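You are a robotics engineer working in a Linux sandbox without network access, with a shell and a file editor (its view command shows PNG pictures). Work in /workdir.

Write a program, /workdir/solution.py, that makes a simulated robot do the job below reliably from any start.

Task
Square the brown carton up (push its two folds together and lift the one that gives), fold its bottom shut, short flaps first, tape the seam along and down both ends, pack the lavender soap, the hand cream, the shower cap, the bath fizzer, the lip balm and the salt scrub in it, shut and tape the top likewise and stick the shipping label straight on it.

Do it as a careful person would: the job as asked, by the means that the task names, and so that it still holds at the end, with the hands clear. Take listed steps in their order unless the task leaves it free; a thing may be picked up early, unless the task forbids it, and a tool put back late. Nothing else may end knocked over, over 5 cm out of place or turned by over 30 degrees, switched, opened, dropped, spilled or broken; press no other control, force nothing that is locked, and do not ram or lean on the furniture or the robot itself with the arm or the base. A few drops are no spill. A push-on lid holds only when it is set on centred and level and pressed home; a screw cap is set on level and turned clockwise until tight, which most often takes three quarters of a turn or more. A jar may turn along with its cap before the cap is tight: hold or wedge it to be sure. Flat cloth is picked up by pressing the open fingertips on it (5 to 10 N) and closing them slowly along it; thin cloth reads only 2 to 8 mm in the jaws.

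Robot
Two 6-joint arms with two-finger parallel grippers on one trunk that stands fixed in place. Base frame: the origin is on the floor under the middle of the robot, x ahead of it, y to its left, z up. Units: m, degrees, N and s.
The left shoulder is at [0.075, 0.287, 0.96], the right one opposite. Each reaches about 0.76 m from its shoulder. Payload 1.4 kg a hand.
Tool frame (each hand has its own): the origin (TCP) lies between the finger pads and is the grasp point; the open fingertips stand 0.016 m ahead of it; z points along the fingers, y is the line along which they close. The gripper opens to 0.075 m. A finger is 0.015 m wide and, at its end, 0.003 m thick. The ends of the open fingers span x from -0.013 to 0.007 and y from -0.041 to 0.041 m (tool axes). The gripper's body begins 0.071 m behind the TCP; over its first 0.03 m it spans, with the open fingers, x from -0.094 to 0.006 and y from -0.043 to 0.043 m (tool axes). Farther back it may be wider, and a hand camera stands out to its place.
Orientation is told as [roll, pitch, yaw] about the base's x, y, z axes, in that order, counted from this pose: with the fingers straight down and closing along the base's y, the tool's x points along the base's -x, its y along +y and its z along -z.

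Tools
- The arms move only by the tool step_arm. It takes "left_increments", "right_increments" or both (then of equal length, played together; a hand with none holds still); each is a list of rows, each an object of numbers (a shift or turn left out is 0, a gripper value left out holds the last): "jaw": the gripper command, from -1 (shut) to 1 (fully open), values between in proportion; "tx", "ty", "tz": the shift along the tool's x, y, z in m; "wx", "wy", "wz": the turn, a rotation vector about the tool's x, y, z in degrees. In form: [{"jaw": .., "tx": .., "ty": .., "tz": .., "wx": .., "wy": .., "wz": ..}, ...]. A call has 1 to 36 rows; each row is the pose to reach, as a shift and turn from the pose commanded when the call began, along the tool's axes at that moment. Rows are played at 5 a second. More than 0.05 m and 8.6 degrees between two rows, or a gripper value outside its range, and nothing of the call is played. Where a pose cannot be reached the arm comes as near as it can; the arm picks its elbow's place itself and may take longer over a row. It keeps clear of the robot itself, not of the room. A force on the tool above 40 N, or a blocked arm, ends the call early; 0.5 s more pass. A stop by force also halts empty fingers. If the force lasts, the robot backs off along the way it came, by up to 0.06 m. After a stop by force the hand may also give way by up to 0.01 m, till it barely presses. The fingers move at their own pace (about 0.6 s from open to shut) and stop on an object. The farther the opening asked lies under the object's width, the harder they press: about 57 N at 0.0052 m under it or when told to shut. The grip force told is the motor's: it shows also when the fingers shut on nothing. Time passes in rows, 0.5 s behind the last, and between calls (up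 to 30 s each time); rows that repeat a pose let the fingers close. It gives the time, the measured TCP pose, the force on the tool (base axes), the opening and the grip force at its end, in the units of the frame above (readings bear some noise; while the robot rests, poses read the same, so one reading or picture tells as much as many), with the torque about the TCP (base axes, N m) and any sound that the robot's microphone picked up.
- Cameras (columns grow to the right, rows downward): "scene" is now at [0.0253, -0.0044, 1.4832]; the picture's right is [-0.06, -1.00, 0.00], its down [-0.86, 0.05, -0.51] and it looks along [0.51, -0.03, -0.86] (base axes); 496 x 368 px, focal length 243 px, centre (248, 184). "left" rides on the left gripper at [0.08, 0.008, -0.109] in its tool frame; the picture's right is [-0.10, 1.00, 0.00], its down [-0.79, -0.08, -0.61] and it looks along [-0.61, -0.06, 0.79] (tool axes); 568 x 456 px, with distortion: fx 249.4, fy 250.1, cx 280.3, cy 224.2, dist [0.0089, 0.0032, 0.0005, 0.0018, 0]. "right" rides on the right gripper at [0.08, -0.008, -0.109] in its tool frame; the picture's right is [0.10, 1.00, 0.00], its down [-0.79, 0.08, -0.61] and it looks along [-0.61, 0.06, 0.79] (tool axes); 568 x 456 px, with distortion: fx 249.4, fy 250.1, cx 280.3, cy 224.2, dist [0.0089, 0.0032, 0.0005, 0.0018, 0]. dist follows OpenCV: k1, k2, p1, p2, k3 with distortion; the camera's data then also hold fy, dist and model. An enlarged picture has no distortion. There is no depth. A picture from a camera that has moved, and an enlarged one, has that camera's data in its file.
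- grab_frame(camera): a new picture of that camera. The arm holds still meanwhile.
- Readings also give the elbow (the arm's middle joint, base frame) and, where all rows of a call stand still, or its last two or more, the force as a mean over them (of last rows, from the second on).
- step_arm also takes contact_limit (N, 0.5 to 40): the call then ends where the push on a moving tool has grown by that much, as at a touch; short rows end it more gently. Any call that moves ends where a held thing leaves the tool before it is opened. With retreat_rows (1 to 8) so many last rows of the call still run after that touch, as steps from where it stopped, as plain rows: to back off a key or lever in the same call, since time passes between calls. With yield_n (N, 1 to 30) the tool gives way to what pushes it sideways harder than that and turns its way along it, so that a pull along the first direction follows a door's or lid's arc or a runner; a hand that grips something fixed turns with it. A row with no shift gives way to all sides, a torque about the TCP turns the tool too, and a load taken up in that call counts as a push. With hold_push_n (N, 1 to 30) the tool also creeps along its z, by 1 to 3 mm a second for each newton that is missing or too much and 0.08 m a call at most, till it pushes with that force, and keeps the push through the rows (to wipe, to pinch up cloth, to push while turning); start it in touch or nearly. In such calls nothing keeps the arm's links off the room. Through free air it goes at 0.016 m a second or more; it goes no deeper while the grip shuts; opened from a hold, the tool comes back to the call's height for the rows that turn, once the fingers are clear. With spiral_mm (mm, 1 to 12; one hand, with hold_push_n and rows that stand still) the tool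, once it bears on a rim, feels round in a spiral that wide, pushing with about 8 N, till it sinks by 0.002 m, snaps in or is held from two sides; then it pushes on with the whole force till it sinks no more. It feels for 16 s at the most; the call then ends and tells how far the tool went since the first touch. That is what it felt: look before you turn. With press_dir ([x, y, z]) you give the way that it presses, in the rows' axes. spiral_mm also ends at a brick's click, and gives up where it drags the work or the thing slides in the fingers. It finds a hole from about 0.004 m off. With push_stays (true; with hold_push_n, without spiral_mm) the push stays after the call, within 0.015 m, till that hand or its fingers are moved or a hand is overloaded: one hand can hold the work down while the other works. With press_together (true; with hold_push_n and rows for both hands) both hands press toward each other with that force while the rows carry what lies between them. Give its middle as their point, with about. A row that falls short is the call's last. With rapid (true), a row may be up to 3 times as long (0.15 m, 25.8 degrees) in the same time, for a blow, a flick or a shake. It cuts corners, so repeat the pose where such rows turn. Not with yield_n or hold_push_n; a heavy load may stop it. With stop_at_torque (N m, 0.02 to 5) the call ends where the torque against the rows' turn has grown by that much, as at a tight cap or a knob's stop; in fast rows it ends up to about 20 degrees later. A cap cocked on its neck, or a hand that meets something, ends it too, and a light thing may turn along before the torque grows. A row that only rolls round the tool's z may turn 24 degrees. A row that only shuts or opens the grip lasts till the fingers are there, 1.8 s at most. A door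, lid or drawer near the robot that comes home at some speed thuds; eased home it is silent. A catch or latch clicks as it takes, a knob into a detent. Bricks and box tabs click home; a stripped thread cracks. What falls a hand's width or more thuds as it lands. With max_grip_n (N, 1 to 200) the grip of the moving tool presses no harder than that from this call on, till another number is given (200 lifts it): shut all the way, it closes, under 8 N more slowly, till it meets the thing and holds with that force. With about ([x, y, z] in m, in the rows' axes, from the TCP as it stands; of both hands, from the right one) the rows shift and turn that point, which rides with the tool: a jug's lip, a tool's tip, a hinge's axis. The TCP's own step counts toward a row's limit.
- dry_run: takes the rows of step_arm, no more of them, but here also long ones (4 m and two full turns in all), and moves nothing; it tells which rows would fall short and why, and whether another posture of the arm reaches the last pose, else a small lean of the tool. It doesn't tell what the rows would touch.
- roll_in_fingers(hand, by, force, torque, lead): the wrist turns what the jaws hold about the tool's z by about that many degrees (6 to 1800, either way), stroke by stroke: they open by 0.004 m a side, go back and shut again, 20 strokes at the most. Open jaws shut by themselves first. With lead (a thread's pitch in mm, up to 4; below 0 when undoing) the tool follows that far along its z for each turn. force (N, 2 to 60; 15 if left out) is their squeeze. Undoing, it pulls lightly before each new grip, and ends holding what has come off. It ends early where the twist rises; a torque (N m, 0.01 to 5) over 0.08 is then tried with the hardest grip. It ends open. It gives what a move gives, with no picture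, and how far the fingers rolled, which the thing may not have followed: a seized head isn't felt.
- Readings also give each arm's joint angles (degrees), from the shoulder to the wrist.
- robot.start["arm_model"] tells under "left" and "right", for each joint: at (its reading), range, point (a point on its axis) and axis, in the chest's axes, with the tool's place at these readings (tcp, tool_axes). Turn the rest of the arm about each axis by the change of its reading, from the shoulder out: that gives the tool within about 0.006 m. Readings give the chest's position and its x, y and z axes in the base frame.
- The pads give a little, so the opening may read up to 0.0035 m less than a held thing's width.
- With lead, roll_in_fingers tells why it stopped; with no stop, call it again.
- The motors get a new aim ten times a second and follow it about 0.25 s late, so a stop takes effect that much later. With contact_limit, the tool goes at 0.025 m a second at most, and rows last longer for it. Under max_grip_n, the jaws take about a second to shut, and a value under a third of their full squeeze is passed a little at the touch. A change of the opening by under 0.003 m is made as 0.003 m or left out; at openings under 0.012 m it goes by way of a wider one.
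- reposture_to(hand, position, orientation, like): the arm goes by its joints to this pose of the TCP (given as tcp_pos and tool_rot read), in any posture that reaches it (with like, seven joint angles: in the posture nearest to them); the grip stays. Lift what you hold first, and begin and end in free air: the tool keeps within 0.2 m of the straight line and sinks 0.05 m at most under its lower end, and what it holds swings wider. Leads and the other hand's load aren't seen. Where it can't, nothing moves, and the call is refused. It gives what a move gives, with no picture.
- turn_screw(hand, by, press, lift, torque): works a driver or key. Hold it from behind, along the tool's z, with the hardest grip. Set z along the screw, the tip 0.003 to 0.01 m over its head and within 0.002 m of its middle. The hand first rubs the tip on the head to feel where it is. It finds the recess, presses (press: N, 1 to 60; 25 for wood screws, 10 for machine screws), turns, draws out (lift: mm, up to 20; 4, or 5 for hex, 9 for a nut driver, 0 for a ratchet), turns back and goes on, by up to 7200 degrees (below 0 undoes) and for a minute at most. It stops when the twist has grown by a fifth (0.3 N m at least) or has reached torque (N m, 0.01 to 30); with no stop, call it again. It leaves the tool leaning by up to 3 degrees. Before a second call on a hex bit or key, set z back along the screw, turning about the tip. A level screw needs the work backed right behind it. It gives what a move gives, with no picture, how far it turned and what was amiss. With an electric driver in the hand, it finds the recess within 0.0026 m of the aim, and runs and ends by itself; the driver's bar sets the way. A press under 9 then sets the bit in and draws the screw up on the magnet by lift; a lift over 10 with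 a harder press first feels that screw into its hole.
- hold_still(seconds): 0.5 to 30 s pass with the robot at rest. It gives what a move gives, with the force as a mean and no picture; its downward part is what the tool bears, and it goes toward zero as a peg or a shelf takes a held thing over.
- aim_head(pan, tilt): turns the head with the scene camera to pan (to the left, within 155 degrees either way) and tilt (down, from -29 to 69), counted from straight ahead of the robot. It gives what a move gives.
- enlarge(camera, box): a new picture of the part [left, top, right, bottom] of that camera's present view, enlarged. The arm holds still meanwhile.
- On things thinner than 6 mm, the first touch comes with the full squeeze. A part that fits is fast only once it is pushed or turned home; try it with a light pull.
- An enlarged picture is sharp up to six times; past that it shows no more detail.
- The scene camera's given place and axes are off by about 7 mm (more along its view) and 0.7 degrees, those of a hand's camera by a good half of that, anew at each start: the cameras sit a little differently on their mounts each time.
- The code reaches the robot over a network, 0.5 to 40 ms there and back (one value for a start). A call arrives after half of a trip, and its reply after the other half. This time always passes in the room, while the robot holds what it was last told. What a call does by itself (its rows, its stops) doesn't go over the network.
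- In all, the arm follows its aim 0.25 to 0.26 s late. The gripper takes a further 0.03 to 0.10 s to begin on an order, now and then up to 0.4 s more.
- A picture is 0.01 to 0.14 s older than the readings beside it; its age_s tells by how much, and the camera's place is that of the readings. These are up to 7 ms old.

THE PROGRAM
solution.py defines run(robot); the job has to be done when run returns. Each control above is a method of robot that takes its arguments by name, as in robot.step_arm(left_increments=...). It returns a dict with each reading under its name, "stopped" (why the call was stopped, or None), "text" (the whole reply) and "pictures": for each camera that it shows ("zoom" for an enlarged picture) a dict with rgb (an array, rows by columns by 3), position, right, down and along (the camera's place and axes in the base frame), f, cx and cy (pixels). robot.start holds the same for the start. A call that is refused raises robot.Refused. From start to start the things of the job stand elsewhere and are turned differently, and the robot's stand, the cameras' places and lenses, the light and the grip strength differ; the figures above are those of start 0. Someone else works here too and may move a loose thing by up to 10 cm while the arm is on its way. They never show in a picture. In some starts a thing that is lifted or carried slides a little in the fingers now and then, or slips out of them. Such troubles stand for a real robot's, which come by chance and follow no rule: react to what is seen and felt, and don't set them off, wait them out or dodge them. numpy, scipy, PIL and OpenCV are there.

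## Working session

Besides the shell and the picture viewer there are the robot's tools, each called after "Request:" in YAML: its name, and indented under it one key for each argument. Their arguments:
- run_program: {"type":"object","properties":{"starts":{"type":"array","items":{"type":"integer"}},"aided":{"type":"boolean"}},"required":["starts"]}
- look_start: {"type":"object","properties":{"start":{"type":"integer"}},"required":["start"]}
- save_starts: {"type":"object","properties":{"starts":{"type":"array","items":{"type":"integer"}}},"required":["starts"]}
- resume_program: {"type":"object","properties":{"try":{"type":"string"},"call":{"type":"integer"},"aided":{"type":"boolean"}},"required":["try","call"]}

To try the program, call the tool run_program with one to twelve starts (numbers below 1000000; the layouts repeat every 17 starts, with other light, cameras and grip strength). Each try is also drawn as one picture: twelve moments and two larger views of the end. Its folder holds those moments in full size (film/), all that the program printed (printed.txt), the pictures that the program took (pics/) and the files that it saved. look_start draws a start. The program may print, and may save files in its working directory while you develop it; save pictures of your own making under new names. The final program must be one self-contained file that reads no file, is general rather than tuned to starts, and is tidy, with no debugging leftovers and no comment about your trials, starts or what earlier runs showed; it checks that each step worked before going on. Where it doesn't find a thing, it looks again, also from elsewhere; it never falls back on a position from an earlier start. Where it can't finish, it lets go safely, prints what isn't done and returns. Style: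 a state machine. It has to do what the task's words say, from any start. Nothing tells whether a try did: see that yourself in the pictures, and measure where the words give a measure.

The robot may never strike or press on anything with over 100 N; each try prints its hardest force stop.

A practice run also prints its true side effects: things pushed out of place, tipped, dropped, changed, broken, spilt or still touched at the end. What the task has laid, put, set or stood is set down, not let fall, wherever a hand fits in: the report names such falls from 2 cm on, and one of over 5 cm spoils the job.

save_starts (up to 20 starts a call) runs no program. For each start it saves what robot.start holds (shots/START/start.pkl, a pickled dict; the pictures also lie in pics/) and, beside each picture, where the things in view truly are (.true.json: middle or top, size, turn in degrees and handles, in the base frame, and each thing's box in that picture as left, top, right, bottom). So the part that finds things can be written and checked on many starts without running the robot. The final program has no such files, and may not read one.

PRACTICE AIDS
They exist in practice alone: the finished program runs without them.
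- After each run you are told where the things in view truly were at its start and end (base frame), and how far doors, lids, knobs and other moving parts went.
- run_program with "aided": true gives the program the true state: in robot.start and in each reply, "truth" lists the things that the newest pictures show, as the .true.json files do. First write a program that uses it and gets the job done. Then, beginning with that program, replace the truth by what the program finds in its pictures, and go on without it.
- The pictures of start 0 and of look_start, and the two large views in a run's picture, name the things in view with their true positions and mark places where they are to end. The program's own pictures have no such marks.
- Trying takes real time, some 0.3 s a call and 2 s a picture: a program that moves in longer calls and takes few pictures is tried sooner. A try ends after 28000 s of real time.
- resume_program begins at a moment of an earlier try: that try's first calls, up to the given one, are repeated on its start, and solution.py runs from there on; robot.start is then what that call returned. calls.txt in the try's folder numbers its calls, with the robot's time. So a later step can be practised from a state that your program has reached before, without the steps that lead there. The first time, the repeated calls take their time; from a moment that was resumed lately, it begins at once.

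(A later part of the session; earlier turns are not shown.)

View /workdir/pics/m.png

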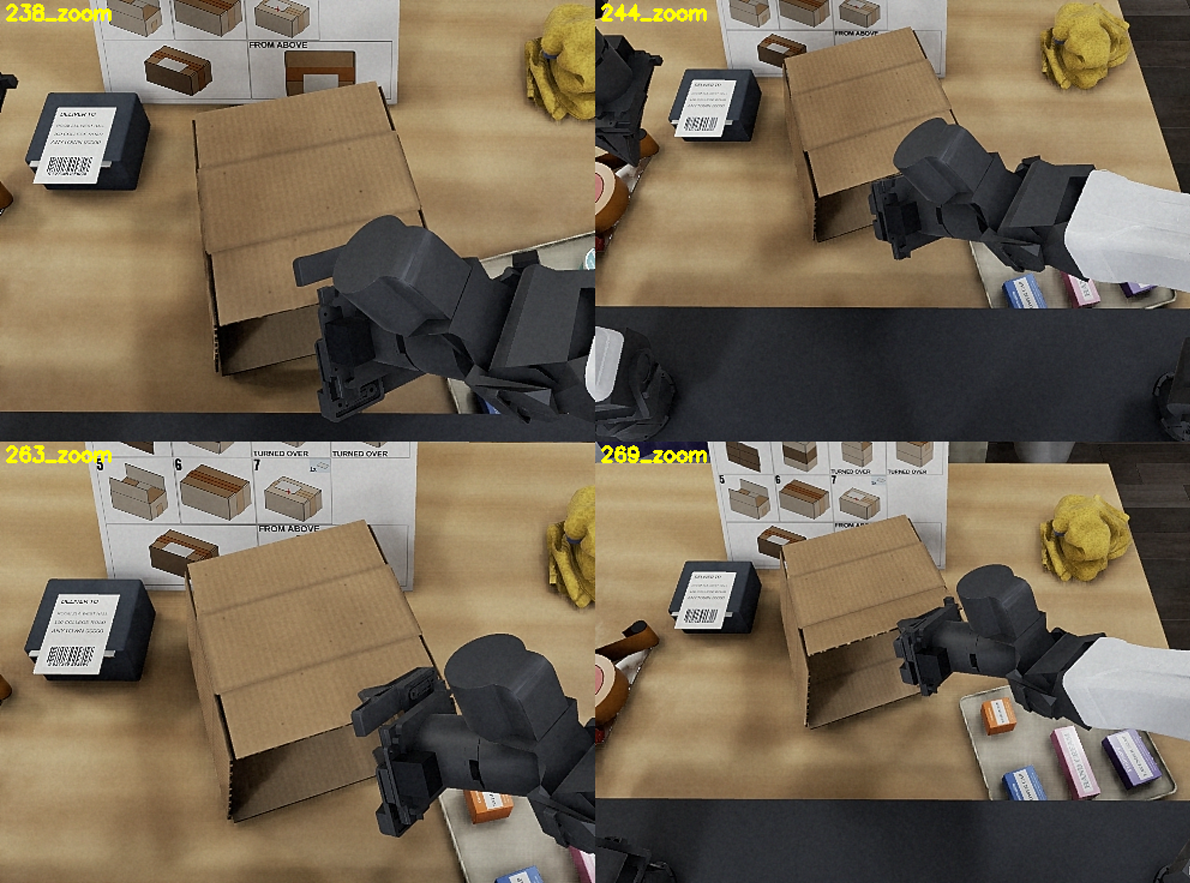

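```bash
cd /workdir/src; cat a_geo.py b_plan.py
```

```text
from collections import Counter
from contextlib import suppress
from functools import partial

import cv2
import numpy as np
from scipy import sparse
from scipy.sparse.csgraph import connected_components
from scipy.spatial.transform import Rotation

# ---------------------------------------------------------------- geometry

X, Y, Z = np.eye(3)
DOWN = np.diag([-1.0, 1, -1])
TABLE = 0.74


class Trouble(Exception):
    """A step did not work."""


def V(*a):
    return np.array(a, float)


def unit(v):
    return np.asarray(v, float) / np.linalg.norm(v)


def sin(deg):
    return np.sin(np.radians(deg))


def cos(deg):
    return np.cos(np.radians(deg))


def wrap(deg, period=360):
    return (deg + period / 2) % period - period / 2


def heading(v):
    return np.degrees(np.arctan2(v[1], v[0]))


def turn(axis, deg):
    return Rotation.from_rotvec(unit(axis) * np.radians(deg)).as_matrix()


def spin(k, deg):
    """Turns about axis k by an angle or an array of angles."""
    R = np.zeros(np.shape(deg) + (3, 3))
    i, j = (k + 1) % 3, (k + 2) % 3
    R[..., k, k] = 1
    R[..., i, i] = R[..., j, j] = cos(deg)
    R[..., j, i], R[..., i, j] = sin(deg), -sin(deg)
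    return R


def axes(z, x=None, y=None):
    z = unit(z)
    x = np.cross(y, z) if x is None else x
    x = unit(x - z * np.dot(x, z))
    return np.column_stack([x, np.cross(z, x), z])


def pose(p=(0, 0, 0), R=np.eye(3)):
    """A pose, or an array of them."""
    T = np.tile(np.eye(4), np.shape(p)[:-1] + (1, 1))
    T[..., :3, :3], T[..., :3, 3] = R, p
    return T


def flat(x, y, yaw, z=TABLE):
    """A level frame, or an array of them."""
    x, y, yaw, z = np.broadcast_arrays(x, y, yaw, z)
    return pose(np.stack([x, y, z], -1), spin(2, yaw))


def spot_of(T):
    return V(T[0, 3], T[1, 3], heading(T[:3, 0]))


def inv(T):
    return pose(-T[:3, :3].T @ T[:3, 3], T[:3, :3].T)


def at(T, p):
    return np.asarray(p, float) @ T[:3, :3].T + T[:3, 3]


def placed(F, P):
    """The points P in each of the frames F."""
    return P @ F[:, :3, :3].transpose(0, 2, 1) + F[:, None, :3, 3]


def shifted(T, d):
    return pose(T[:3, 3] + d, T[:3, :3])


def about(T, point, axis, deg):
    R = turn(axis, deg)
    return pose(point + R @ (T[:3, 3] - point), R @ T[:3, :3])


def rotvec(R):
    return Rotation.from_matrix(R).as_rotvec()


def gap(A, B):
    """Distance and angle between two poses."""
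    return V(np.linalg.norm(A[:3, 3] - B[:3, 3]), np.degrees(np.linalg.norm(rotvec(A[:3, :3].T @ B[:3, :3]))))


def blend(A, B, s):
    R = Rotation.from_rotvec(rotvec(A[:3, :3].T @ B[:3, :3]) * s).as_matrix()
    return pose(A[:3, 3] + s * (B[:3, 3] - A[:3, 3]), A[:3, :3] @ R)


def leaning(lean, pitch=0):
    """The axes of a tool that points down, to the left by lean and ahead by pitch."""
    return spin(0, lean) @ spin(1, -pitch) @ DOWN


def block(T, lo, hi):
    """A box given by two corners in the frame T."""
    return inv(T @ pose((V(*lo) + V(*hi)) / 2)), np.abs(V(*hi) - V(*lo)) / 2


# -------------------------------------------------------------- kinematics

HANDS = ('left', 'right')
SIDE = {'left': 1.0, 'right': -1.0}
OTHER = {'left': 'right', 'right': 'left'}
FLANGE = np.array([[0.0, 0, 1], [0, 1, 0], [-1, 0, 0]])
TOOL = V(0.044, 0, 0.1663)
TIP = V(0, 0, 0.016)
LIMITS = np.array([[-148, 173], [-88, 118], [2, 175], [-88, 88], [2, 178], [-118, 118.0]])
SHOULDER = {h: V(0.06, 0.3 * s, 0.96) for h, s in SIDE.items()}
SHIFT = {h: np.zeros(3) for h in HANDS}            # how far each arm's foot truly lies from that
ZERO = {h: np.zeros(6) for h in HANDS}             # and each joint from its reading; both are measured at the start
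SERVO = np.radians(V(350, 330, 330, 17, 17, 10))   # N m per degree between a joint and its command
FLEX = V(0, 0.04, 0.04, 0.45, 0.85, 0.8)           # degrees per N m that the motors do not read
GUARDED = V((-0.052, 0, -0.103), (-0.021, 0, -0.043))     # the robot keeps these points of a tool 6.5 cm from the plate that the arms stand on


def rpy(angles):
    return Rotation.from_euler('xyz', angles, degrees=True).as_matrix() @ DOWN


def tip(p, R, side=0.0):
    """The tool pose that has its fingertips, or the one at tool y = side, at p."""
    return pose(np.asarray(p, float) - R @ (TIP + Y * side), R)


def tip_of(T, side=0.0):
    return at(T, TIP + Y * side)


def links(h, Q):
    """For postures Q: the places of the joints from the shoulder out, and the axes of the link behind each."""
    s = SIDE[h]
    R1 = spin(2, -s * Q[..., 0])
    R2 = R1 @ spin(1, Q[..., 1])
    R3 = R2 @ spin(1, Q[..., 2] - 90)
    R4 = R3 @ spin(1, Q[..., 3])
    R5 = R4 @ spin(2, s * (Q[..., 4] - 90)) @ spin(0, -s * Q[..., 5]) @ FLANGE
    shoulder = SHOULDER[h] + SHIFT[h] + R1 @ V(0.02, 0, 0)
    elbow = shoulder + R2 @ V(0, 0, 0.264)
    wrist = elbow + R3 @ V(0.245, 0, 0.06)
    return (shoulder, elbow, wrist, wrist + R4 @ V(0.074, 0, 0)), (R2, R3, R4, R5)


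def fk(h, q):
    p, R = links(h, q)
    return pose(p[3] + R[3] @ TOOL, R[3])


def ik(h, T):
    """The postures for tool poses, and the room that each leaves to the nearest limit (about in degrees)."""
    s, R = SIDE[h], T[..., :3, :3]
    w = T[..., :3, 3] - R @ TOOL - SHOULDER[h] - SHIFT[h]
    swing = np.degrees(np.arctan2(w[..., 1], w[..., 0]))
    M = spin(2, -swing) @ R @ FLANGE.T
    yaw = np.degrees(np.arcsin(np.clip(M[..., 1, 0], -1, 1)))
    pitch = np.degrees(np.arctan2(-M[..., 2, 0], M[..., 0, 0]))
    roll = np.degrees(np.arctan2(-M[..., 1, 2], M[..., 1, 1]))
    out, up = np.hypot(w[..., 0], w[..., 1]) - 0.02 - 0.074 * cos(pitch), w[..., 2] + 0.074 * sin(pitch)
    d, a, b = np.hypot(out, up), 0.264, np.hypot(0.245, 0.06)
    q2 = np.degrees(np.arctan2(out, up) - np.arccos(np.clip((a * a + d * d - b * b) / (2 * a * d), -1, 1)))
    q3 = 180 + np.degrees(np.arctan2(0.06, 0.245) - np.arccos(np.clip((a * a + b * b - d * d) / (2 * a * b), -1, 1)))
    Q = np.stack([-s * swing, q2, q3, wrap(pitch - q2 - q3 + 90), 90 + s * yaw, -s * roll], -1)
    stretch, axis = a + b - d, np.hypot(w[..., 0], w[..., 1]) - 0.06
    turning = np.minimum(Q - ZERO[h] - LIMITS[:, 0], LIMITS[:, 1] + ZERO[h] - Q).min(-1)
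    guarded = T[..., None, :3, 3] + GUARDED @ np.swapaxes(R, -1, -2) - SHIFT[h] - 0.876 * Z
    guard = np.linalg.norm(np.maximum(np.abs(guarded) - (0.157, 0.425, 0.04), 0), axis=-1).min(-1) - 0.065
    return Q, np.min([turning, 333 * stretch, 333 * axis, 1000 * guard], 0)


def jacobian(h, q, point):
    """The motion of a point on the tool, and the tool's turn, for a radian of each joint."""
    s = SIDE[h]
    p, R = links(h, q)
    axis = np.array([-s * Z, R[0][:, 1], R[0][:, 1], R[0][:, 1], s * R[2][:, 2], -s * R[3][:, 2]])
    origin = np.array([SHOULDER[h] + SHIFT[h], *p, p[3]])
    return np.r_[np.cross(axis, point - origin).T, axis.T]


def weight(h, q):
    """The torques of the arm's own weight on its joints."""
    (shoulder, elbow, wrist, flange), R = links(h, q)
    parts = [(1.0, (shoulder + elbow) / 2, 2), (0.9, (elbow + wrist) / 2, 3), (0.4, wrist, 3), (0.4, flange, 4),
             (0.8, flange + R[3] @ (TOOL + V(-0.032, 0, -0.092)), 6)]
    return sum(-9.81 * mass * jacobian(h, q, p)[2] * (np.arange(6) < n) for mass, p, n in parts)


# ---------------------------------------------------------------- planning

FIXED = [block(pose(), (-0.08, -0.425, 0.85), (0.157, 0.425, 0.895)), block(pose(), (-0.075, -0.035, 0.89), (0, 0.035, 1.6)),
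         block(pose(), (-0.08, -0.07, 1.4), (0.08, 0.07, 1.6)), block(pose(), (0.1, -1, 0.6), (1.2, 1, TABLE))]
POSTURES = np.array([turn(spin(2, way) @ X, lean) @ spin(2, roll) @ DOWN for lean in range(0, 71, 10)
                     for way in np.linspace(0, 360, max(1, int(36 * sin(lean))), endpoint=False) for roll in range(0, 360, 15)])


def hand_balls(width, skip=0):
    """Balls (x, y, z, radius in the tool frame) that stand for a gripper; of each finger so many rows are skipped, from its tip."""
    finger = ((0.0145, -0.008, 0.0015), (0.003, -0.014, 0.003), (-0.01, -0.022, 0.0045), (-0.03, -0.048, 0.0075),
              (-0.045, -0.074, 0.01), (-0.06, -0.1, 0.012))
    out = [(x, s * (width / 2 + r), z, r) for s in (-1, 1) for z, back, r in finger[skip:]
           for x in np.linspace(back + r, 0.006 - r, 2 + int(-back / 0.03))]
    out += [(x, y, -0.081, 0.011) for x in np.linspace(-0.084, -0.004, 4) for y in (-0.033, 0, 0.033)]
    out += [(-0.044, 0, z, 0.036) for z in (-0.115, -0.14)]
    return np.array(out + [(0.088, 0, -0.12, 0.02)] + [(x, 0, -0.13, 0.01) for x in (0.005, 0.03, 0.055)])


def balls(h, Q, hand):
    """Centres (postures x balls x 3) and radii of the balls that stand for an arm."""
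    (shoulder, elbow, wrist, flange), R = links(h, np.atleast_2d(Q))
    root = elbow + R[1] @ V(0.05, 0, 0.06)
    arm = [shoulder + (elbow - shoulder) * k for k in (0.5, 0.75, 1)] + [root + (wrist - root) * k for k in np.linspace(0, 1, 6)]
    arm += [flange + R[2] @ (Z * z) for z in (0, 0.04, 0.07)]
    tool = flange[:, None] + (hand[:, :3] + TOOL) @ R[3].transpose(0, 2, 1)
    return np.concatenate([np.stack(arm, 1), tool], 1), np.r_[0.05, 0.05, 0.06, [0.04] * 5, 0.047, [0.04] * 3, hand[:, 3]]


def swept(h, poses, hand):
    """The balls of an arm at all of the tool's poses."""
    P, r = balls(h, ik(h, np.array(poses))[0], hand)
    return np.concatenate(P), np.tile(r, len(P))


def clearance(P, r, blocks, other=None):
    """The least distance, up to 6 cm, of each posture's balls from the boxes and from the balls of the other arm."""
    best, lo, hi = np.full(len(P), 0.06), P.min(0), P.max(0)
    for Ti, half in blocks:
        near = np.all(np.abs(at(Ti, (lo + hi) / 2)) - (hi - lo) / 2 @ np.abs(Ti[:3, :3]).T - half < r[:, None] + 0.06, 1)
        if near.any():
            x, y, z = np.moveaxis(np.abs(at(Ti, P[:, near])) - half, -1, 0)
            outside = np.sqrt(np.maximum(x, 0) ** 2 + np.maximum(y, 0) ** 2 + np.maximum(z, 0) ** 2)
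            best = np.minimum(best, (outside + np.minimum(np.maximum(x, np.maximum(y, z)), 0) - r[near]).min(1))
    if other is not None:
        O, radius = other
        d = np.sqrt(np.maximum((P * P).sum(-1)[..., None] + (O * O).sum(-1) - 2 * P @ O.T, 0))
        best = np.minimum(best, (d - r[:, None] - radius).min((1, 2)))
    return best


def lack(value, wanted):
    return np.maximum(0, 1 - value / wanted) ** 2


def route(h, start, goal, hand, blocks, other, margin=0.025):
    """Postures from start to goal that keep the margin, or as much of it as the two ends allow."""
    scale, rng = V(1.5, 1.5, 1.2, 0.7, 0.6, 0.4), np.random.default_rng(0)
    least = min(5, ik(h, fk(h, np.array([start, goal])))[1].min() - 1)

    def free(Q):
        same, room = ik(h, fk(h, np.atleast_2d(Q)))
        return np.where((room > least) & (np.abs(same - Q).max(-1) < 1), clearance(*balls(h, Q, hand), blocks, other), -1)

    def clear(a, b):
        Q = a + (b - a) * np.linspace(0, 1, 2 + int(np.abs((b - a) * scale).max() / 3))[:, None]
        near_ends = [c + 0.0005 * np.linalg.norm((Q - q) * scale, axis=1) for c, q in zip(ends, (start, goal))]
        return np.all(free(Q) >= np.minimum(margin, np.minimum(*near_ends)))

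    def length(way):
        """How far the hand goes with its load, and how high."""
        Q = np.concatenate([np.linspace(a, b, 6) for a, b in zip(way, way[1:])])
        P = (fk(h, Q) @ np.r_[hand[-1, :3], 1])[:, :3]
        return np.linalg.norm(np.diff(P, axis=0), axis=1) @ (0.3 + P[1:, 2] - TABLE) + 0.001 * np.linalg.norm(np.diff(Q, axis=0) * scale, axis=1).sum()

    def tighten(way):
        for k in range(200 * (len(way) - 2)):
            i = 1 + k % (len(way) - 2)
            a, q, b = way[i - 1:i + 2]
            p = q + rng.random(6) * (rng.random(6) < 0.3) * ((a + b) / 2 - q) + rng.normal(size=6) * rng.uniform(0, 6) / scale
            if length([a, p, b]) < length([a, q, b]) - 0.002 and clear(a, p) and clear(p, b):
                way[i] = p
        return way

    ends = np.minimum(free([start, goal]) - 0.002, margin)
    if clear(start, goal):
        return [start, goal]
    trees = [[start]], [[goal]]
    for k in range(2000):
        q = start + (goal - start) * rng.uniform(-0.1, 1.1) + rng.normal(size=6) * (6 + k * 0.04) / scale
        q = np.clip(q, LIMITS[:, 0] + 6, LIMITS[:, 1] - 6)
        if free(q)[0] < margin:
            continue
        near = [min(tree, key=lambda way: np.linalg.norm((way[-1] - q) * scale) + 10 * len(way)) for tree in trees]
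        linked = [clear(way[-1], q) for way in near]
        if all(linked):
            way, out, i = near[0] + [q] + near[1][::-1], [start], 0
            while i < len(way) - 1:
                i = next(j for j in range(len(way) - 1, i, -1) if j == i + 1 or clear(way[i], way[j]))
                out.append(way[i])
            return tighten(out)
        for tree, way, ok in zip(trees, near, linked):
            if ok:
                tree.append(way + [q])
    raise Trouble(f'there is no free way for the {h} arm')


def trace(g, h, points, scenes, other=None, width=0.0, cost_of=None):
    """Tool poses that take the fingertips through the points with reach and clearance to spare, turning little on the way."""
    R, blocks, stages = POSTURES, FIXED + g.boxes(g.carton), []
    quat = Rotation.from_matrix(R).as_quat()
    for k, p in enumerate(points):
        T, hand = pose(p - R @ TIP, R), hand_balls(np.broadcast_to(width, len(points))[k], skip=2)
        Q, room = ik(h, T)
        ok = np.flatnonzero(room > min(2, room.max() - 3))
        cost = 2 * lack(room[ok], 20) + (0 if cost_of is None else cost_of(k, R[ok]))
        clear = clearance(*balls(h, Q[ok], hand), blocks + scenes[k % len(scenes)])
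        cost += 2 * lack(clear, 0.015)
        keep = np.argsort(cost)[:400]
        ok, cost, clear, back = ok[keep], cost[keep], clear[keep], None
        if other is not None:
            apart = clearance(*balls(h, Q[ok], hand), [], other)
            cost += 3 * lack(apart, 0.035)
            clear = np.minimum(clear, apart)  # dev
        if stages:
            move = np.degrees(2 * np.arccos(np.minimum(1, np.abs(quat[ok] @ quat[stages[-1][0]].T))))
            total = stages[-1][1] + move / 60 + 0.3 * (move / 20) ** 2
            back, cost = total.argmin(1), cost + total.min(1)
        stages.append((ok, cost, back, T[ok], room[ok], clear))
    i, out = stages[-1][1].argmin(), []
    notes = []  # dev
    for _, _, back, T, room, clear in stages[::-1]:
        out.append(T[i])
        notes.append(f'{room[i]:.0f}/{clear[i] * 1000:.0f}')  # dev
        i = i if back is None else back[i]
    log('   trace', h, round(stages[-1][1].min(), 1), *notes[::-1])  # dev
    return out[::-1]


def merits(g, h, options, scenes=((),), width=0.0, other=None, cost=0.0, hand=None, but=None, most=400):
    """For paths (options x steps x poses): how much reach and clearance they have to spare, less their cost; from 1 on it is ample.

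    The thing that is worked on, the carton unless it is given as but, counts only by the boxes in scenes, for each step."""
    Q, room = ik(h, np.asarray(options))
    room, hand = room.min(1), hand_balls(width, skip=2) if hand is None else hand
    ok = np.argsort(np.broadcast_to(cost, len(room)) - np.minimum(room, 20) / 15)[:most]
    clear, apart, blocks = np.full(len(room), -1.0), np.full(len(room), 0.06), FIXED + g.boxes(but or g.carton)
    steps = [balls(h, Q[ok, k], hand) for k in range(Q.shape[1])]
    clear[ok] = np.min([clearance(*b, blocks + list(scenes[k % len(scenes)])) for k, b in enumerate(steps)], 0)
    apart[ok] = np.min([clearance(*b, [], other) for b in steps], 0)
    spare = np.array([room / 15, clear / 0.01, apart / 0.03])
    g.spared = room, clear, apart  # dev
    return np.minimum(spare.min(0), 1) + 0.1 * np.minimum(spare, 2).sum(0) - 0.3 - cost


def choose(g, h, options, *args, **more):
    i = int(merits(g, h, options, *args, **more).argmax())
    log('   choose', sys._getframe(1).f_code.co_name, h, i, 'room %.0f clear %.0f apart %.0f' % tuple(v[i] * k for v, k in zip(g.spared, (1, 1000, 1000))))  # dev
    return i


def crowding(g, thing, F, body, tools, margin=0.03, overhang=0):
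    """For level frames F of a thing: how much its body's points lack clearance and table, and its tool poses reach and clearance.

    Each of the tools is a hand, the poses of which it needs any one, and the hand's balls."""
    blocks, P = g.boxes(thing), placed(F, body)
    cost = 3 * lack(clearance(P, np.zeros(len(body)), blocks), margin) + 3 * lack(g.inside_table(P).min(1) + overhang, 0.02)
    for h, options, hand in tools:
        Q, room = ik(h, (F[:, None] @ np.array(options)).reshape(-1, 4, 4))
        cost += (lack(room, 20) + lack(clearance(*balls(h, Q, hand), FIXED[:3] + blocks), 0.02)).reshape(len(F), -1).min(1)
    return cost


def cheapest(cost, near, spread, draws=100):
    """The row of numbers with the least cost, and that cost; rows are drawn ever closer round the best so far."""
    rng, best = np.random.default_rng(0), V(*near)
    for share in (1, 0.6, 0.35, 0.2, 0.1):
        rows = np.r_[[best], best + share * V(*spread) * rng.normal(size=(draws, len(best)))]
        costs = cost(rows)
        best = rows[costs.argmin()]
    return best, costs.min()
```

```bash
cd /workdir/src; cat c_arms.py d_carton.py o_job.py
```

```text
# -------------------------------------------------------------------- arms

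class Load:
    """What a hand holds, in its tool frame: balls that stand for it, its mass and middle, and the point that does the work."""

    def __init__(self, balls=np.zeros((0, 4)), mass=0.0, middle=TIP, point=TIP):
        self.balls, self.mass, self.middle, self.point = balls, mass, middle, point
        self.thing, self.width, self.home = None, 0.0, None     # the thing, the jaws' opening on it, the tool's pose to set it down


EMPTY = Load()


class Arms:
    """The two arms, addressed by where the tools truly are.

    The joints are soft, so each command is the aim plus a bias that is learnt from the readings
    as the arm goes, plus the lead that it takes to push with a wanted force."""

    def __init__(self, robot):
        self.robot, self.last, self.heard = robot, robot.start, ''
        self.bias = {h: np.zeros(6) for h in HANDS}
        self.push = {h: np.zeros(3) for h in HANDS}
        self.drag = {h: np.zeros(3) for h in HANDS}
        self.load = dict.fromkeys(HANDS, EMPTY)
        self.sent, self.adrift = {h: self.read(h) for h in HANDS}, set()
        self.aim = {h: self.tcp(h) for h in HANDS}

    def boxes(self, *but):
        """What there is to keep clear of."""
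        return []

    def lose(self, h):
        """Notes that what a hand held has slipped from it."""
        self.load[h] = EMPTY

    def correct(self, h, shift, zero):
        self.sent[h] = shifted(self.sent[h], shift)
        SHIFT[h] += shift
        ZERO[h] += zero
        self.relax(h)

    def call(self, name, **args):
        reply = getattr(self.robot, name)(**args)
        if 'left_tcp_pos' in reply:
            self.last = reply
        self.heard += ''.join(line for line in reply['text'].splitlines() if line.startswith('heard'))
        return reply

    def read(self, h):
        return pose(self.last[h + '_tcp_pos'] + SHIFT[h], rpy(self.last[h + '_tool_rot']))

    def width(self, h):
        return self.last[h + '_width']

    def strain(self, h):
        """The torques with which the motors press toward their command."""
        return SERVO * (ik(h, self.sent[h])[0] - ik(h, self.read(h))[0])

    def joints(self, h):
        q = ik(h, self.read(h))[0]
        return q + ZERO[h] + FLEX * (weight(h, q) - self.strain(h))

    def tcp(self, h):
        return fk(h, self.joints(h))

    def force(self, h):
        """The force with which the tool pushes on its work."""
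        return -np.array(self.last[h + '_force']) - 9.81 * self.load[h].mass * Z

    def body(self, h, loaded=True):
        P, r = balls(h, self.joints(h), np.r_[hand_balls(self.width(h)), (self.load[h] if loaded else EMPTY).balls])
        return P[0], r

    def command(self, h, T):
        q, load = ik(h, T)[0], self.load[h]
        torque = jacobian(h, q, at(T, load.point))[:3].T @ (self.push[h] + self.drag[h]) + 9.81 * load.mass * jacobian(h, q, at(T, load.middle))[2]
        lead = torque * (1 / SERVO + FLEX)
        return fk(h, q - ZERO[h] - FLEX * weight(h, q) + self.bias[h] + lead)

    def move(self, paths, v=0.2, w=40, rest=0, width=None, **options):
        """Takes each hand through its list of poses, together."""
        paths = {h: P if isinstance(P, list) else [P] for h, P in paths.items()}
        rows = {h: [(self.sent[h], self.aim[h])] for h in paths}
        for k in range(max(map(len, paths.values()))):
            goal = {h: P[min(k, len(P) - 1)] for h, P in paths.items()}
            ends = {h: (rows[h][-1], (self.command(h, T), T)) for h, T in goal.items()}
            n = max(1, int(np.ceil(max(max(gap(a[0], b[0]) * 5 / (v, w)) for a, b in ends.values()) - 0.01)))
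            for h, (a, b) in ends.items():
                rows[h] += [(blend(a[0], b[0], i / n), blend(a[1], b[1], i / n)) for i in range(1, n + 1)]
        rows = {h: R[1:] + R[-1:] * rest for h, R in rows.items()}
        for k in range(0, max(map(len, rows.values())), 36):
            self.send({h: R[k:k + 36] for h, R in rows.items()}, width or {}, options)

    def send(self, rows, width, options):
        args = {}
        for h, R in rows.items():
            steps = [inv(self.sent[h]) @ T for T, _ in R]
            values = [map(float, (*D[:3, 3], *np.degrees(rotvec(D[:3, :3])))) for D in steps]
            jaw = {'jaw': float(np.clip(width[h] / 0.0375 - 1, -1, 1))} if h in width else {}
            args[h + '_increments'] = [dict(zip(('tx', 'ty', 'tz', 'wx', 'wy', 'wz'), row), **jaw) for row in values]
        reply = self.call('step_arm', **args, **options)
        for h, R in rows.items():
            self.sent[h], self.aim[h] = R[-1]
        for h in HANDS:     # a stop sets the commands of both arms to where they are
            short = h + ' hand out of reach' in reply['text']
            if reply['stopped'] or short:
                self.adrift.add(h)
            if reply['stopped'] or (short and any(gap(self.sent[h], self.read(h)) > (0.005, 2))):
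                self.sent[h] = self.read(h)
                self.relax(h)
        for h, load in self.load.items():
            if self.width(h) < load.width - 0.008 or load is not EMPTY and f'({h} hand): the held thing left' in reply['text']:
                self.lose(h)
                raise Trouble(f'something has slipped from the {h} hand')
        if reply['stopped']:
            raise Trouble(reply['stopped'])
        if 'would meet' in reply['text']:
            raise Trouble('an arm is in the way of the other')

    def anchor(self, h):
        """After a move that fell short the robot's command is known only roughly; in free air it can be set outright."""
        angles = Rotation.from_matrix(self.sent[h][:3, :3] @ DOWN.T).as_euler('xyz', degrees=True)
        with suppress(self.robot.Refused):
            self.call('reposture_to', hand=h, position=(self.sent[h][:3, 3] - SHIFT[h]).tolist(), orientation=angles.tolist(),
                      like=list(self.last[h + '_joint angles']))
            self.adrift.remove(h)

    def error(self, h):
        return at(self.aim[h], self.load[h].point) - at(self.tcp(h), self.load[h].point)

    def learn(self, h, most, gain=0.7):
        """Adds to the bias what the tool is off its aim, or off its force along a wanted push; most (N) bounds it."""
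        T, wanted = self.tcp(h), np.linalg.norm(self.push[h])
        J = jacobian(h, self.joints(h), at(T, self.load[h].point))
        error = np.r_[self.error(h), rotvec(self.aim[h][:3, :3] @ T[:3, :3].T)]
        n = self.push[h] / max(wanted, 1e-9)
        error[:3] -= n * (n @ error[:3])
        step = np.degrees(np.linalg.lstsq(J, error, rcond=0.01)[0]) + J[:3].T @ n * (wanted - n @ self.force(h)) / SERVO
        bound = (V(2, 2, 2, 0.3, 0.3, 0.2) + most * V(0.45, 0.45, 0.4, 0.24, 0.17, 0.08)) / SERVO + (wanted > 0) * V(2, 2, 2, 0, 0, 0)
        self.bias[h] = np.clip(self.bias[h] + gain * step, -bound, bound)

    def follow(self, paths, hold=(), most=12, v=0.08, w=30, **options):
        """Like move, but pose by pose, learning the bias on the way; the hands in hold keep their place."""
        paths = {h: P if isinstance(P, list) else [P] for h, P in paths.items()}
        for k in range(max(map(len, paths.values()))):
            goal = {h: self.aim[h] for h in hold} | {h: P[min(k, len(P) - 1)] for h, P in paths.items()}
            self.move(goal, v, w, **options)
            for h in goal:
                self.learn(h, most)

    def settle(self, *hands, near=0.0012, most=6):
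        for _ in range(4):
            if all(np.linalg.norm(self.error(h)) < near for h in hands):
                return
            for h in hands:
                self.learn(h, most)
            self.move({h: self.aim[h] for h in hands})

    def forget(self, h):
        self.bias[h], self.push[h], self.drag[h] = np.zeros(6), np.zeros(3), np.zeros(3)

    def relax(self, *hands):
        """Stops pushing: the tools are to stay where they are."""
        for h in hands:
            self.aim[h] = self.tcp(h)
            self.forget(h)

    def grip(self, h, width, rows=4, force=200):
        self.move({h: self.aim[h]}, rest=rows - 1, width={h: width}, max_grip_n=force)

    def touch(self, h, way, force, step=0.004):
        """Goes along a way step by step, till the tool meets something; tells whether it has."""
        start, before, n = self.aim[h], self.force(h), int(np.ceil(np.linalg.norm(way) / step))
        for k in range(1, n + 1):
            self.move({h: shifted(start, way * k / n)}, v=0.04)
            if unit(way) @ (self.force(h) - before) > force:
                return True
        return False

    def travel(self, h, goal, blocks=(), width=None):
        """Takes a hand through free air to a pose, round the boxes and the other arm."""
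        q, room = ik(h, goal)
        if room < 0:
            raise Trouble(f'a pose is out of reach of the {h} arm')
        hand = np.r_[hand_balls(max(self.width(h), width or 0)), self.load[h].balls]
        P, r = self.body(OTHER[h])
        way = route(h, ik(h, self.aim[h])[0], q, hand, FIXED + self.boxes() + list(blocks), (P, r + 0.015))
        self.swing({h: way}, width=None if width is None else {h: width})
        if h in self.adrift:
            self.anchor(h)

    def swing(self, ways, **options):
        """Takes arms by their joints through lists of postures, together."""
        paths, shares = {h: [] for h in ways}, np.linspace(0, 1, 11)
        for k in range(1, min(map(len, ways.values()))):
            fine = [[fk(h, Q[k - 1] + (Q[k] - Q[k - 1]) * s) for s in shares] for h, Q in ways.items()]
            n = max(1, int(np.ceil(10 * max(max(gap(A, B) * 5 / (0.21, 38)) for F in fine for A, B in zip(F, F[1:])))))
            for h, Q in ways.items():
                paths[h] += [fk(h, Q[k - 1] + (Q[k] - Q[k - 1]) * i / n) for i in range(1, n + 1)]
        for h in ways:
            self.forget(h)
        self.move(paths, v=0.245, w=42.5, **options)


PARK = {h: pose([0.1, 0.62 * s, 1.0], rpy([0, 0, 60 * s])) for h, s in SIDE.items()}
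ASIDE = {h: pose([0.3, 0.33 * s, 1.0], DOWN) for h, s in SIDE.items()}


# ------------------------------------------------------- the carton's shape

HALF = V(0.11, 0.075)      # half the inner length and width
FLAP, CARD = 0.075, 0.0035
WALL = 0.101               # height of the long walls; the short ones end CREASE lower at the shut end
CREASE = 0.005
FLOOR, RIM = 0.0075, 0.1028     # inside the upright carton; its long creases
FAR, LEFT, NEAR, RIGHT = range(4)


def flap_frame(S, rim, which, deg):
    """A flap of the standing carton S: origin in the middle of its crease, z up the flap, x out of its outer face."""
    return S @ flat(0, 0, 90 * which, 0) @ pose([HALF[which % 2], 0, rim - CREASE * (1 - which % 2)], spin(1, -deg))


def carton_blocks(S, rim, angles, solid=False):
    out = [block(S, (-0.115, -0.08, 0), (0.115, 0.08, rim))] if solid else []
    for k, deg in enumerate(angles):
        w = HALF[1 - k % 2]
        if deg is not None:
            out.append(block(flap_frame(S, rim, k, deg), (0, -w, 0), (0.004, w, FLAP)))
        if not solid:
            out.append(block(flap_frame(S, rim, k, 0), (0, -w, -rim), (0.004, w, 0)))
    return out


# ----------------------------------------------------------------- the job

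class Job:
    """A state machine. Each state does one step and checks it; the next one follows from what is seen and what has been done."""

    STEPS = {'calibrate': 'measuring the cameras and arms', 'survey': 'finding the things', 'lay_out': 'making room round the carton',
             'square': 'squaring the carton up', 'overbend': 'bending its walls square', 'stand': 'standing it on end',
             'ready_gun': 'laying the tape gun ready', 'near_flap': 'folding the first short flap', 'far_flap': 'folding the second short flap',
             'right_flap': 'folding the first long flap', 'left_flap': 'folding the second long flap', 'tape': 'taping the seam',
             'tip_over': 'tipping the carton over', 'set_upright': 'setting it upright',
             'bring_back': 'bringing the carton back within reach', 'make_room': 'making room beside the carton',
             'pack': 'packing', 'peel': 'peeling the label off its feeder', 'label': 'laying the label on', 'rub': 'rubbing it down',
             'tidy': 'putting the tape gun back'}
    TRIES = 4

    def __init__(self, g):
        self.g, self.done, self.failures = g, set(), Counter()
        self.retry = 0          # how often the present step has failed
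        self.gun_home, self.gun_spot, self.label_axes, self.slides = None, None, None, Counter()

    def state(self):
        g, carton, done = self.g, self.g.carton, self.done
        top = carton.way == UPRIGHT
        wanted = {'calibrate': 'calibrate' not in done, 'survey': 'survey' not in done}
        if carton.way == LYING:
            wanted |= {'lay_out': 'lay_out' not in done, 'square': carton.angle < 25, 'overbend': carton.angle < 68, 'stand': True}
        wanted |= {'ready_gun': UPRIGHT not in carton.taped and not gun_lies_at(g, self.gun_spot), 'tip_over': carton.way == STANDING and carton.taped,
                   'set_upright': carton.way == SIDEWAYS}
        if top and g.goods:
            wanted |= {'make_room': self.slides[g.goods[0].name] < 2 and hemmed_in(g, g.goods[0]), 'pack': True}
        if carton.way not in carton.taped:
            wanted |= {name: (name, top) not in done for name in ('near_flap', 'far_flap')}
            wanted |= {'bring_back': self.slides[carton.way] < 2 and carton.flaps[LEFT] < 60 and out_of_reach(carton)}
            wanted |= {name: (name, top) not in done for name in ('right_flap', 'left_flap', 'tape')}
        wanted |= {'peel': 'peel' not in done, 'label': g.load['left'] is not EMPTY, 'rub': 'rub' not in done, 'tidy': 'tidy' not in done}
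        return next((name for name, needed in wanted.items() if needed), None)

    def run(self):
        while state := self.state():
            self.g.enter(self, state)  # dev
            occasion = state, self.g.carton.way == UPRIGHT, len(self.g.goods)
            self.retry = self.failures[occasion]
            try:
                getattr(self, state)()
            except (Trouble, self.g.robot.Refused) as trouble:
                print(f'Trouble with {self.STEPS[state]}: {trouble}')
                log('TROUBLE', state, trouble); self.g.show()  # dev
                self.failures[occasion] += 1
                if self.g.strict: return  # dev
                self.recover()
                if self.failures[occasion] >= self.TRIES:
                    print(f'Not done: {self.STEPS[state]}, and all that comes after it.')
                    return
        print('The job is done.')

    def attempt(self, step, subject):
        for _ in range(2):
            try:
                return step(subject)
            except (Trouble, self.g.robot.Refused) as trouble:
                print(f'Trouble while starting afresh: {trouble}')
                log('TROUBLE recover', step.__name__, trouble)  # dev

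    def recover(self):
        """Lets go, takes the hands out of the way and looks at everything anew."""
        g = self.g
        for step, h in ((g.let_go, 'left'), (g.let_go, 'right'), (g.park, 'right'), (g.park, 'left')):
            self.attempt(step, h)
        for thing in sorted(g.things, key=lambda thing: thing.lost):
            self.attempt(g.review, thing)

    def see_carton(self):
        self.g.stand_back(*HANDS)
        self.g.look(self.g.carton)
        return self.g.carton

    def calibrate(self):
        self.g.eyes.calibrate()
        self.done.add('calibrate')

    def survey(self):
        self.g.survey()
        self.gun_home = self.g.gun.x
        self.done.add('survey')

    def lay_out(self):
        g = self.g
        goal, cost = squaring_place(g)
        log('   lay out', g.carton.x[:3], best_shift(g), '->', goal, cost)  # dev
        if self.slides[LYING] >= 6 or best_shift(g)[1] < squaring_cost(g, goal[None])[0] + 0.25 * (1 + self.slides[LYING]):
            self.done.add('lay_out')
            return
        slide_flat(g, flat(*goal[:3]))
        self.slides[LYING] += 1
        g.look(g.carton)

    def square(self):
        g = self.g
        push_folds(g, best_shift(g)[0], min(1.45, 1.15 + 0.15 * self.retry))
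        g.look(g.carton)
        if g.carton.angle < 25:
            raise Trouble('the carton has not opened')

    def overbend(self):
        overbend(self.g)
        if self.see_carton().angle < 68:
            raise Trouble('the carton has sprung back too far')

    def stand(self):
        stand_up(self.g, 'right', STANDING, closing_place(self.g, WALL + FLAP) @ pose(HALF[1] * cos(self.g.carton.angle) * X))
        if self.see_carton().way != STANDING:
            raise Trouble('the carton does not stand')

    def ready_gun(self):
        self.gun_spot = gun_place(self.g, self.gun_home)
        move_gun(self.g, self.gun_spot)

    def folded(self, state, which, least):
        carton = self.see_carton()
        if carton.flaps[which] < least:
            raise Trouble('the flap has sprung back')
        self.done.add((state, carton.way == UPRIGHT))

    def near_flap(self):
        crease_short(self.g, NEAR, closing_place(self.g, self.g.carton.rim), 3 * self.retry)
        self.folded('near_flap', NEAR, 45)

    def far_flap(self):
        crease_short(self.g, FAR, closing_place(self.g, self.g.carton.rim), 3 * self.retry)
        self.folded('far_flap', FAR, 55)

    def bring_back(self):
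        self.slides[self.g.carton.way] += 1
        move_carton(self.g, closing_place(self.g, self.g.carton.rim))
        self.see_carton()

    def right_flap(self):
        if self.g.carton.flaps[RIGHT] < 15:
            crease_first_long(self.g)
        self.folded('right_flap', RIGHT, 15)

    def left_flap(self):
        if self.g.carton.flaps[LEFT] < 15:
            crease_second_long(self.g)
        self.folded('left_flap', LEFT, 15)

    def tape(self):
        g, carton = self.g, self.g.carton
        shut_long(g, room_to_tape(carton))
        whole = tape(g, LEG + 0.01 * self.retry)
        lift_off(g, 'right')
        g.stand_back('right')
        g.put_back('left')
        carton.taped.add(carton.way)
        carton.before = []
        self.see_carton()
        if not (whole or self.retry >= 2) or not tape_holds(g):
            carton.taped.remove(carton.way)
            raise Trouble('the tape does not hold the seam shut')

    def tip_over(self):
        g = self.g
        goal = tipping_place(g)
        if g.carton.x[2] > 30 and min(clasps(g, h, g.carton.frame, goal, 0, 4)[1] for h in HANDS) < 0.3:
            turn_right(g, g.carton.x[2] - 22)
            self.see_carton()
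        for tilt in (0, 0, 90):
            if tilt or np.any(gap(g.carton.frame, goal) > (0.02, 6)):
                carry(g, goal, tilt)
                self.see_carton()
        if g.carton.way == STANDING:
            raise Trouble('the carton has not tipped over')

    def set_upright(self):
        stand_up(self.g, 'left', UPRIGHT, packing_place(self.g))
        if self.see_carton().way != UPRIGHT:
            raise Trouble('the carton does not stand')

    def make_room(self):
        self.slides[self.g.goods[0].name] += 1
        move_carton(self.g, packing_place(self.g))
        self.see_carton()

    def pack(self):
        g, good = self.g, self.g.goods[0]
        if g.in_carton(good):
            print(f'The {good.name} has fallen into the carton{", as far as can be told" * good.lost}.')
            g.stow(good, good.size.max())
        elif good.lost:
            g.find(good)
        else:
            pack(g, good)
        if not g.goods:
            self.see_carton()

    def peel(self):
        g = self.g
        if g.load['left'] is EMPTY:
            self.label_axes = label_grip(g)
            peel_label(g, self.label_axes)
        g.travel('left', laying_way(g, self.label_axes)[0])
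        if find_label(g, g.feeder.frame @ ON_FEEDER, (0.013, 0.013, 6)) is not None:
            g.load['left'], g.feeder.shape = EMPTY, FEEDER
            raise Trouble('the label is still on its feeder')
        self.done.add('peel')

    def label(self):
        lay_label(self.g, self.label_axes)

    def see_label(self):
        L = find_label(self.g, self.see_carton().frame @ ON_CARTON, (0.04, 0.04, 20))
        if L is None:
            raise Trouble('the label is not seen on the carton')
        return L

    def rub(self):
        rub_label(self.g, self.see_label())
        askew = gap(self.see_label(), self.g.carton.frame)[1]
        if askew > 5:
            print(f'Not done: the label is {askew:.0f} degrees askew.')
        self.done.add('rub')

    def tidy(self):
        move_gun(self.g, self.gun_home)
        for h in HANDS:
            self.g.park(h)
        self.done.add('tidy')
```

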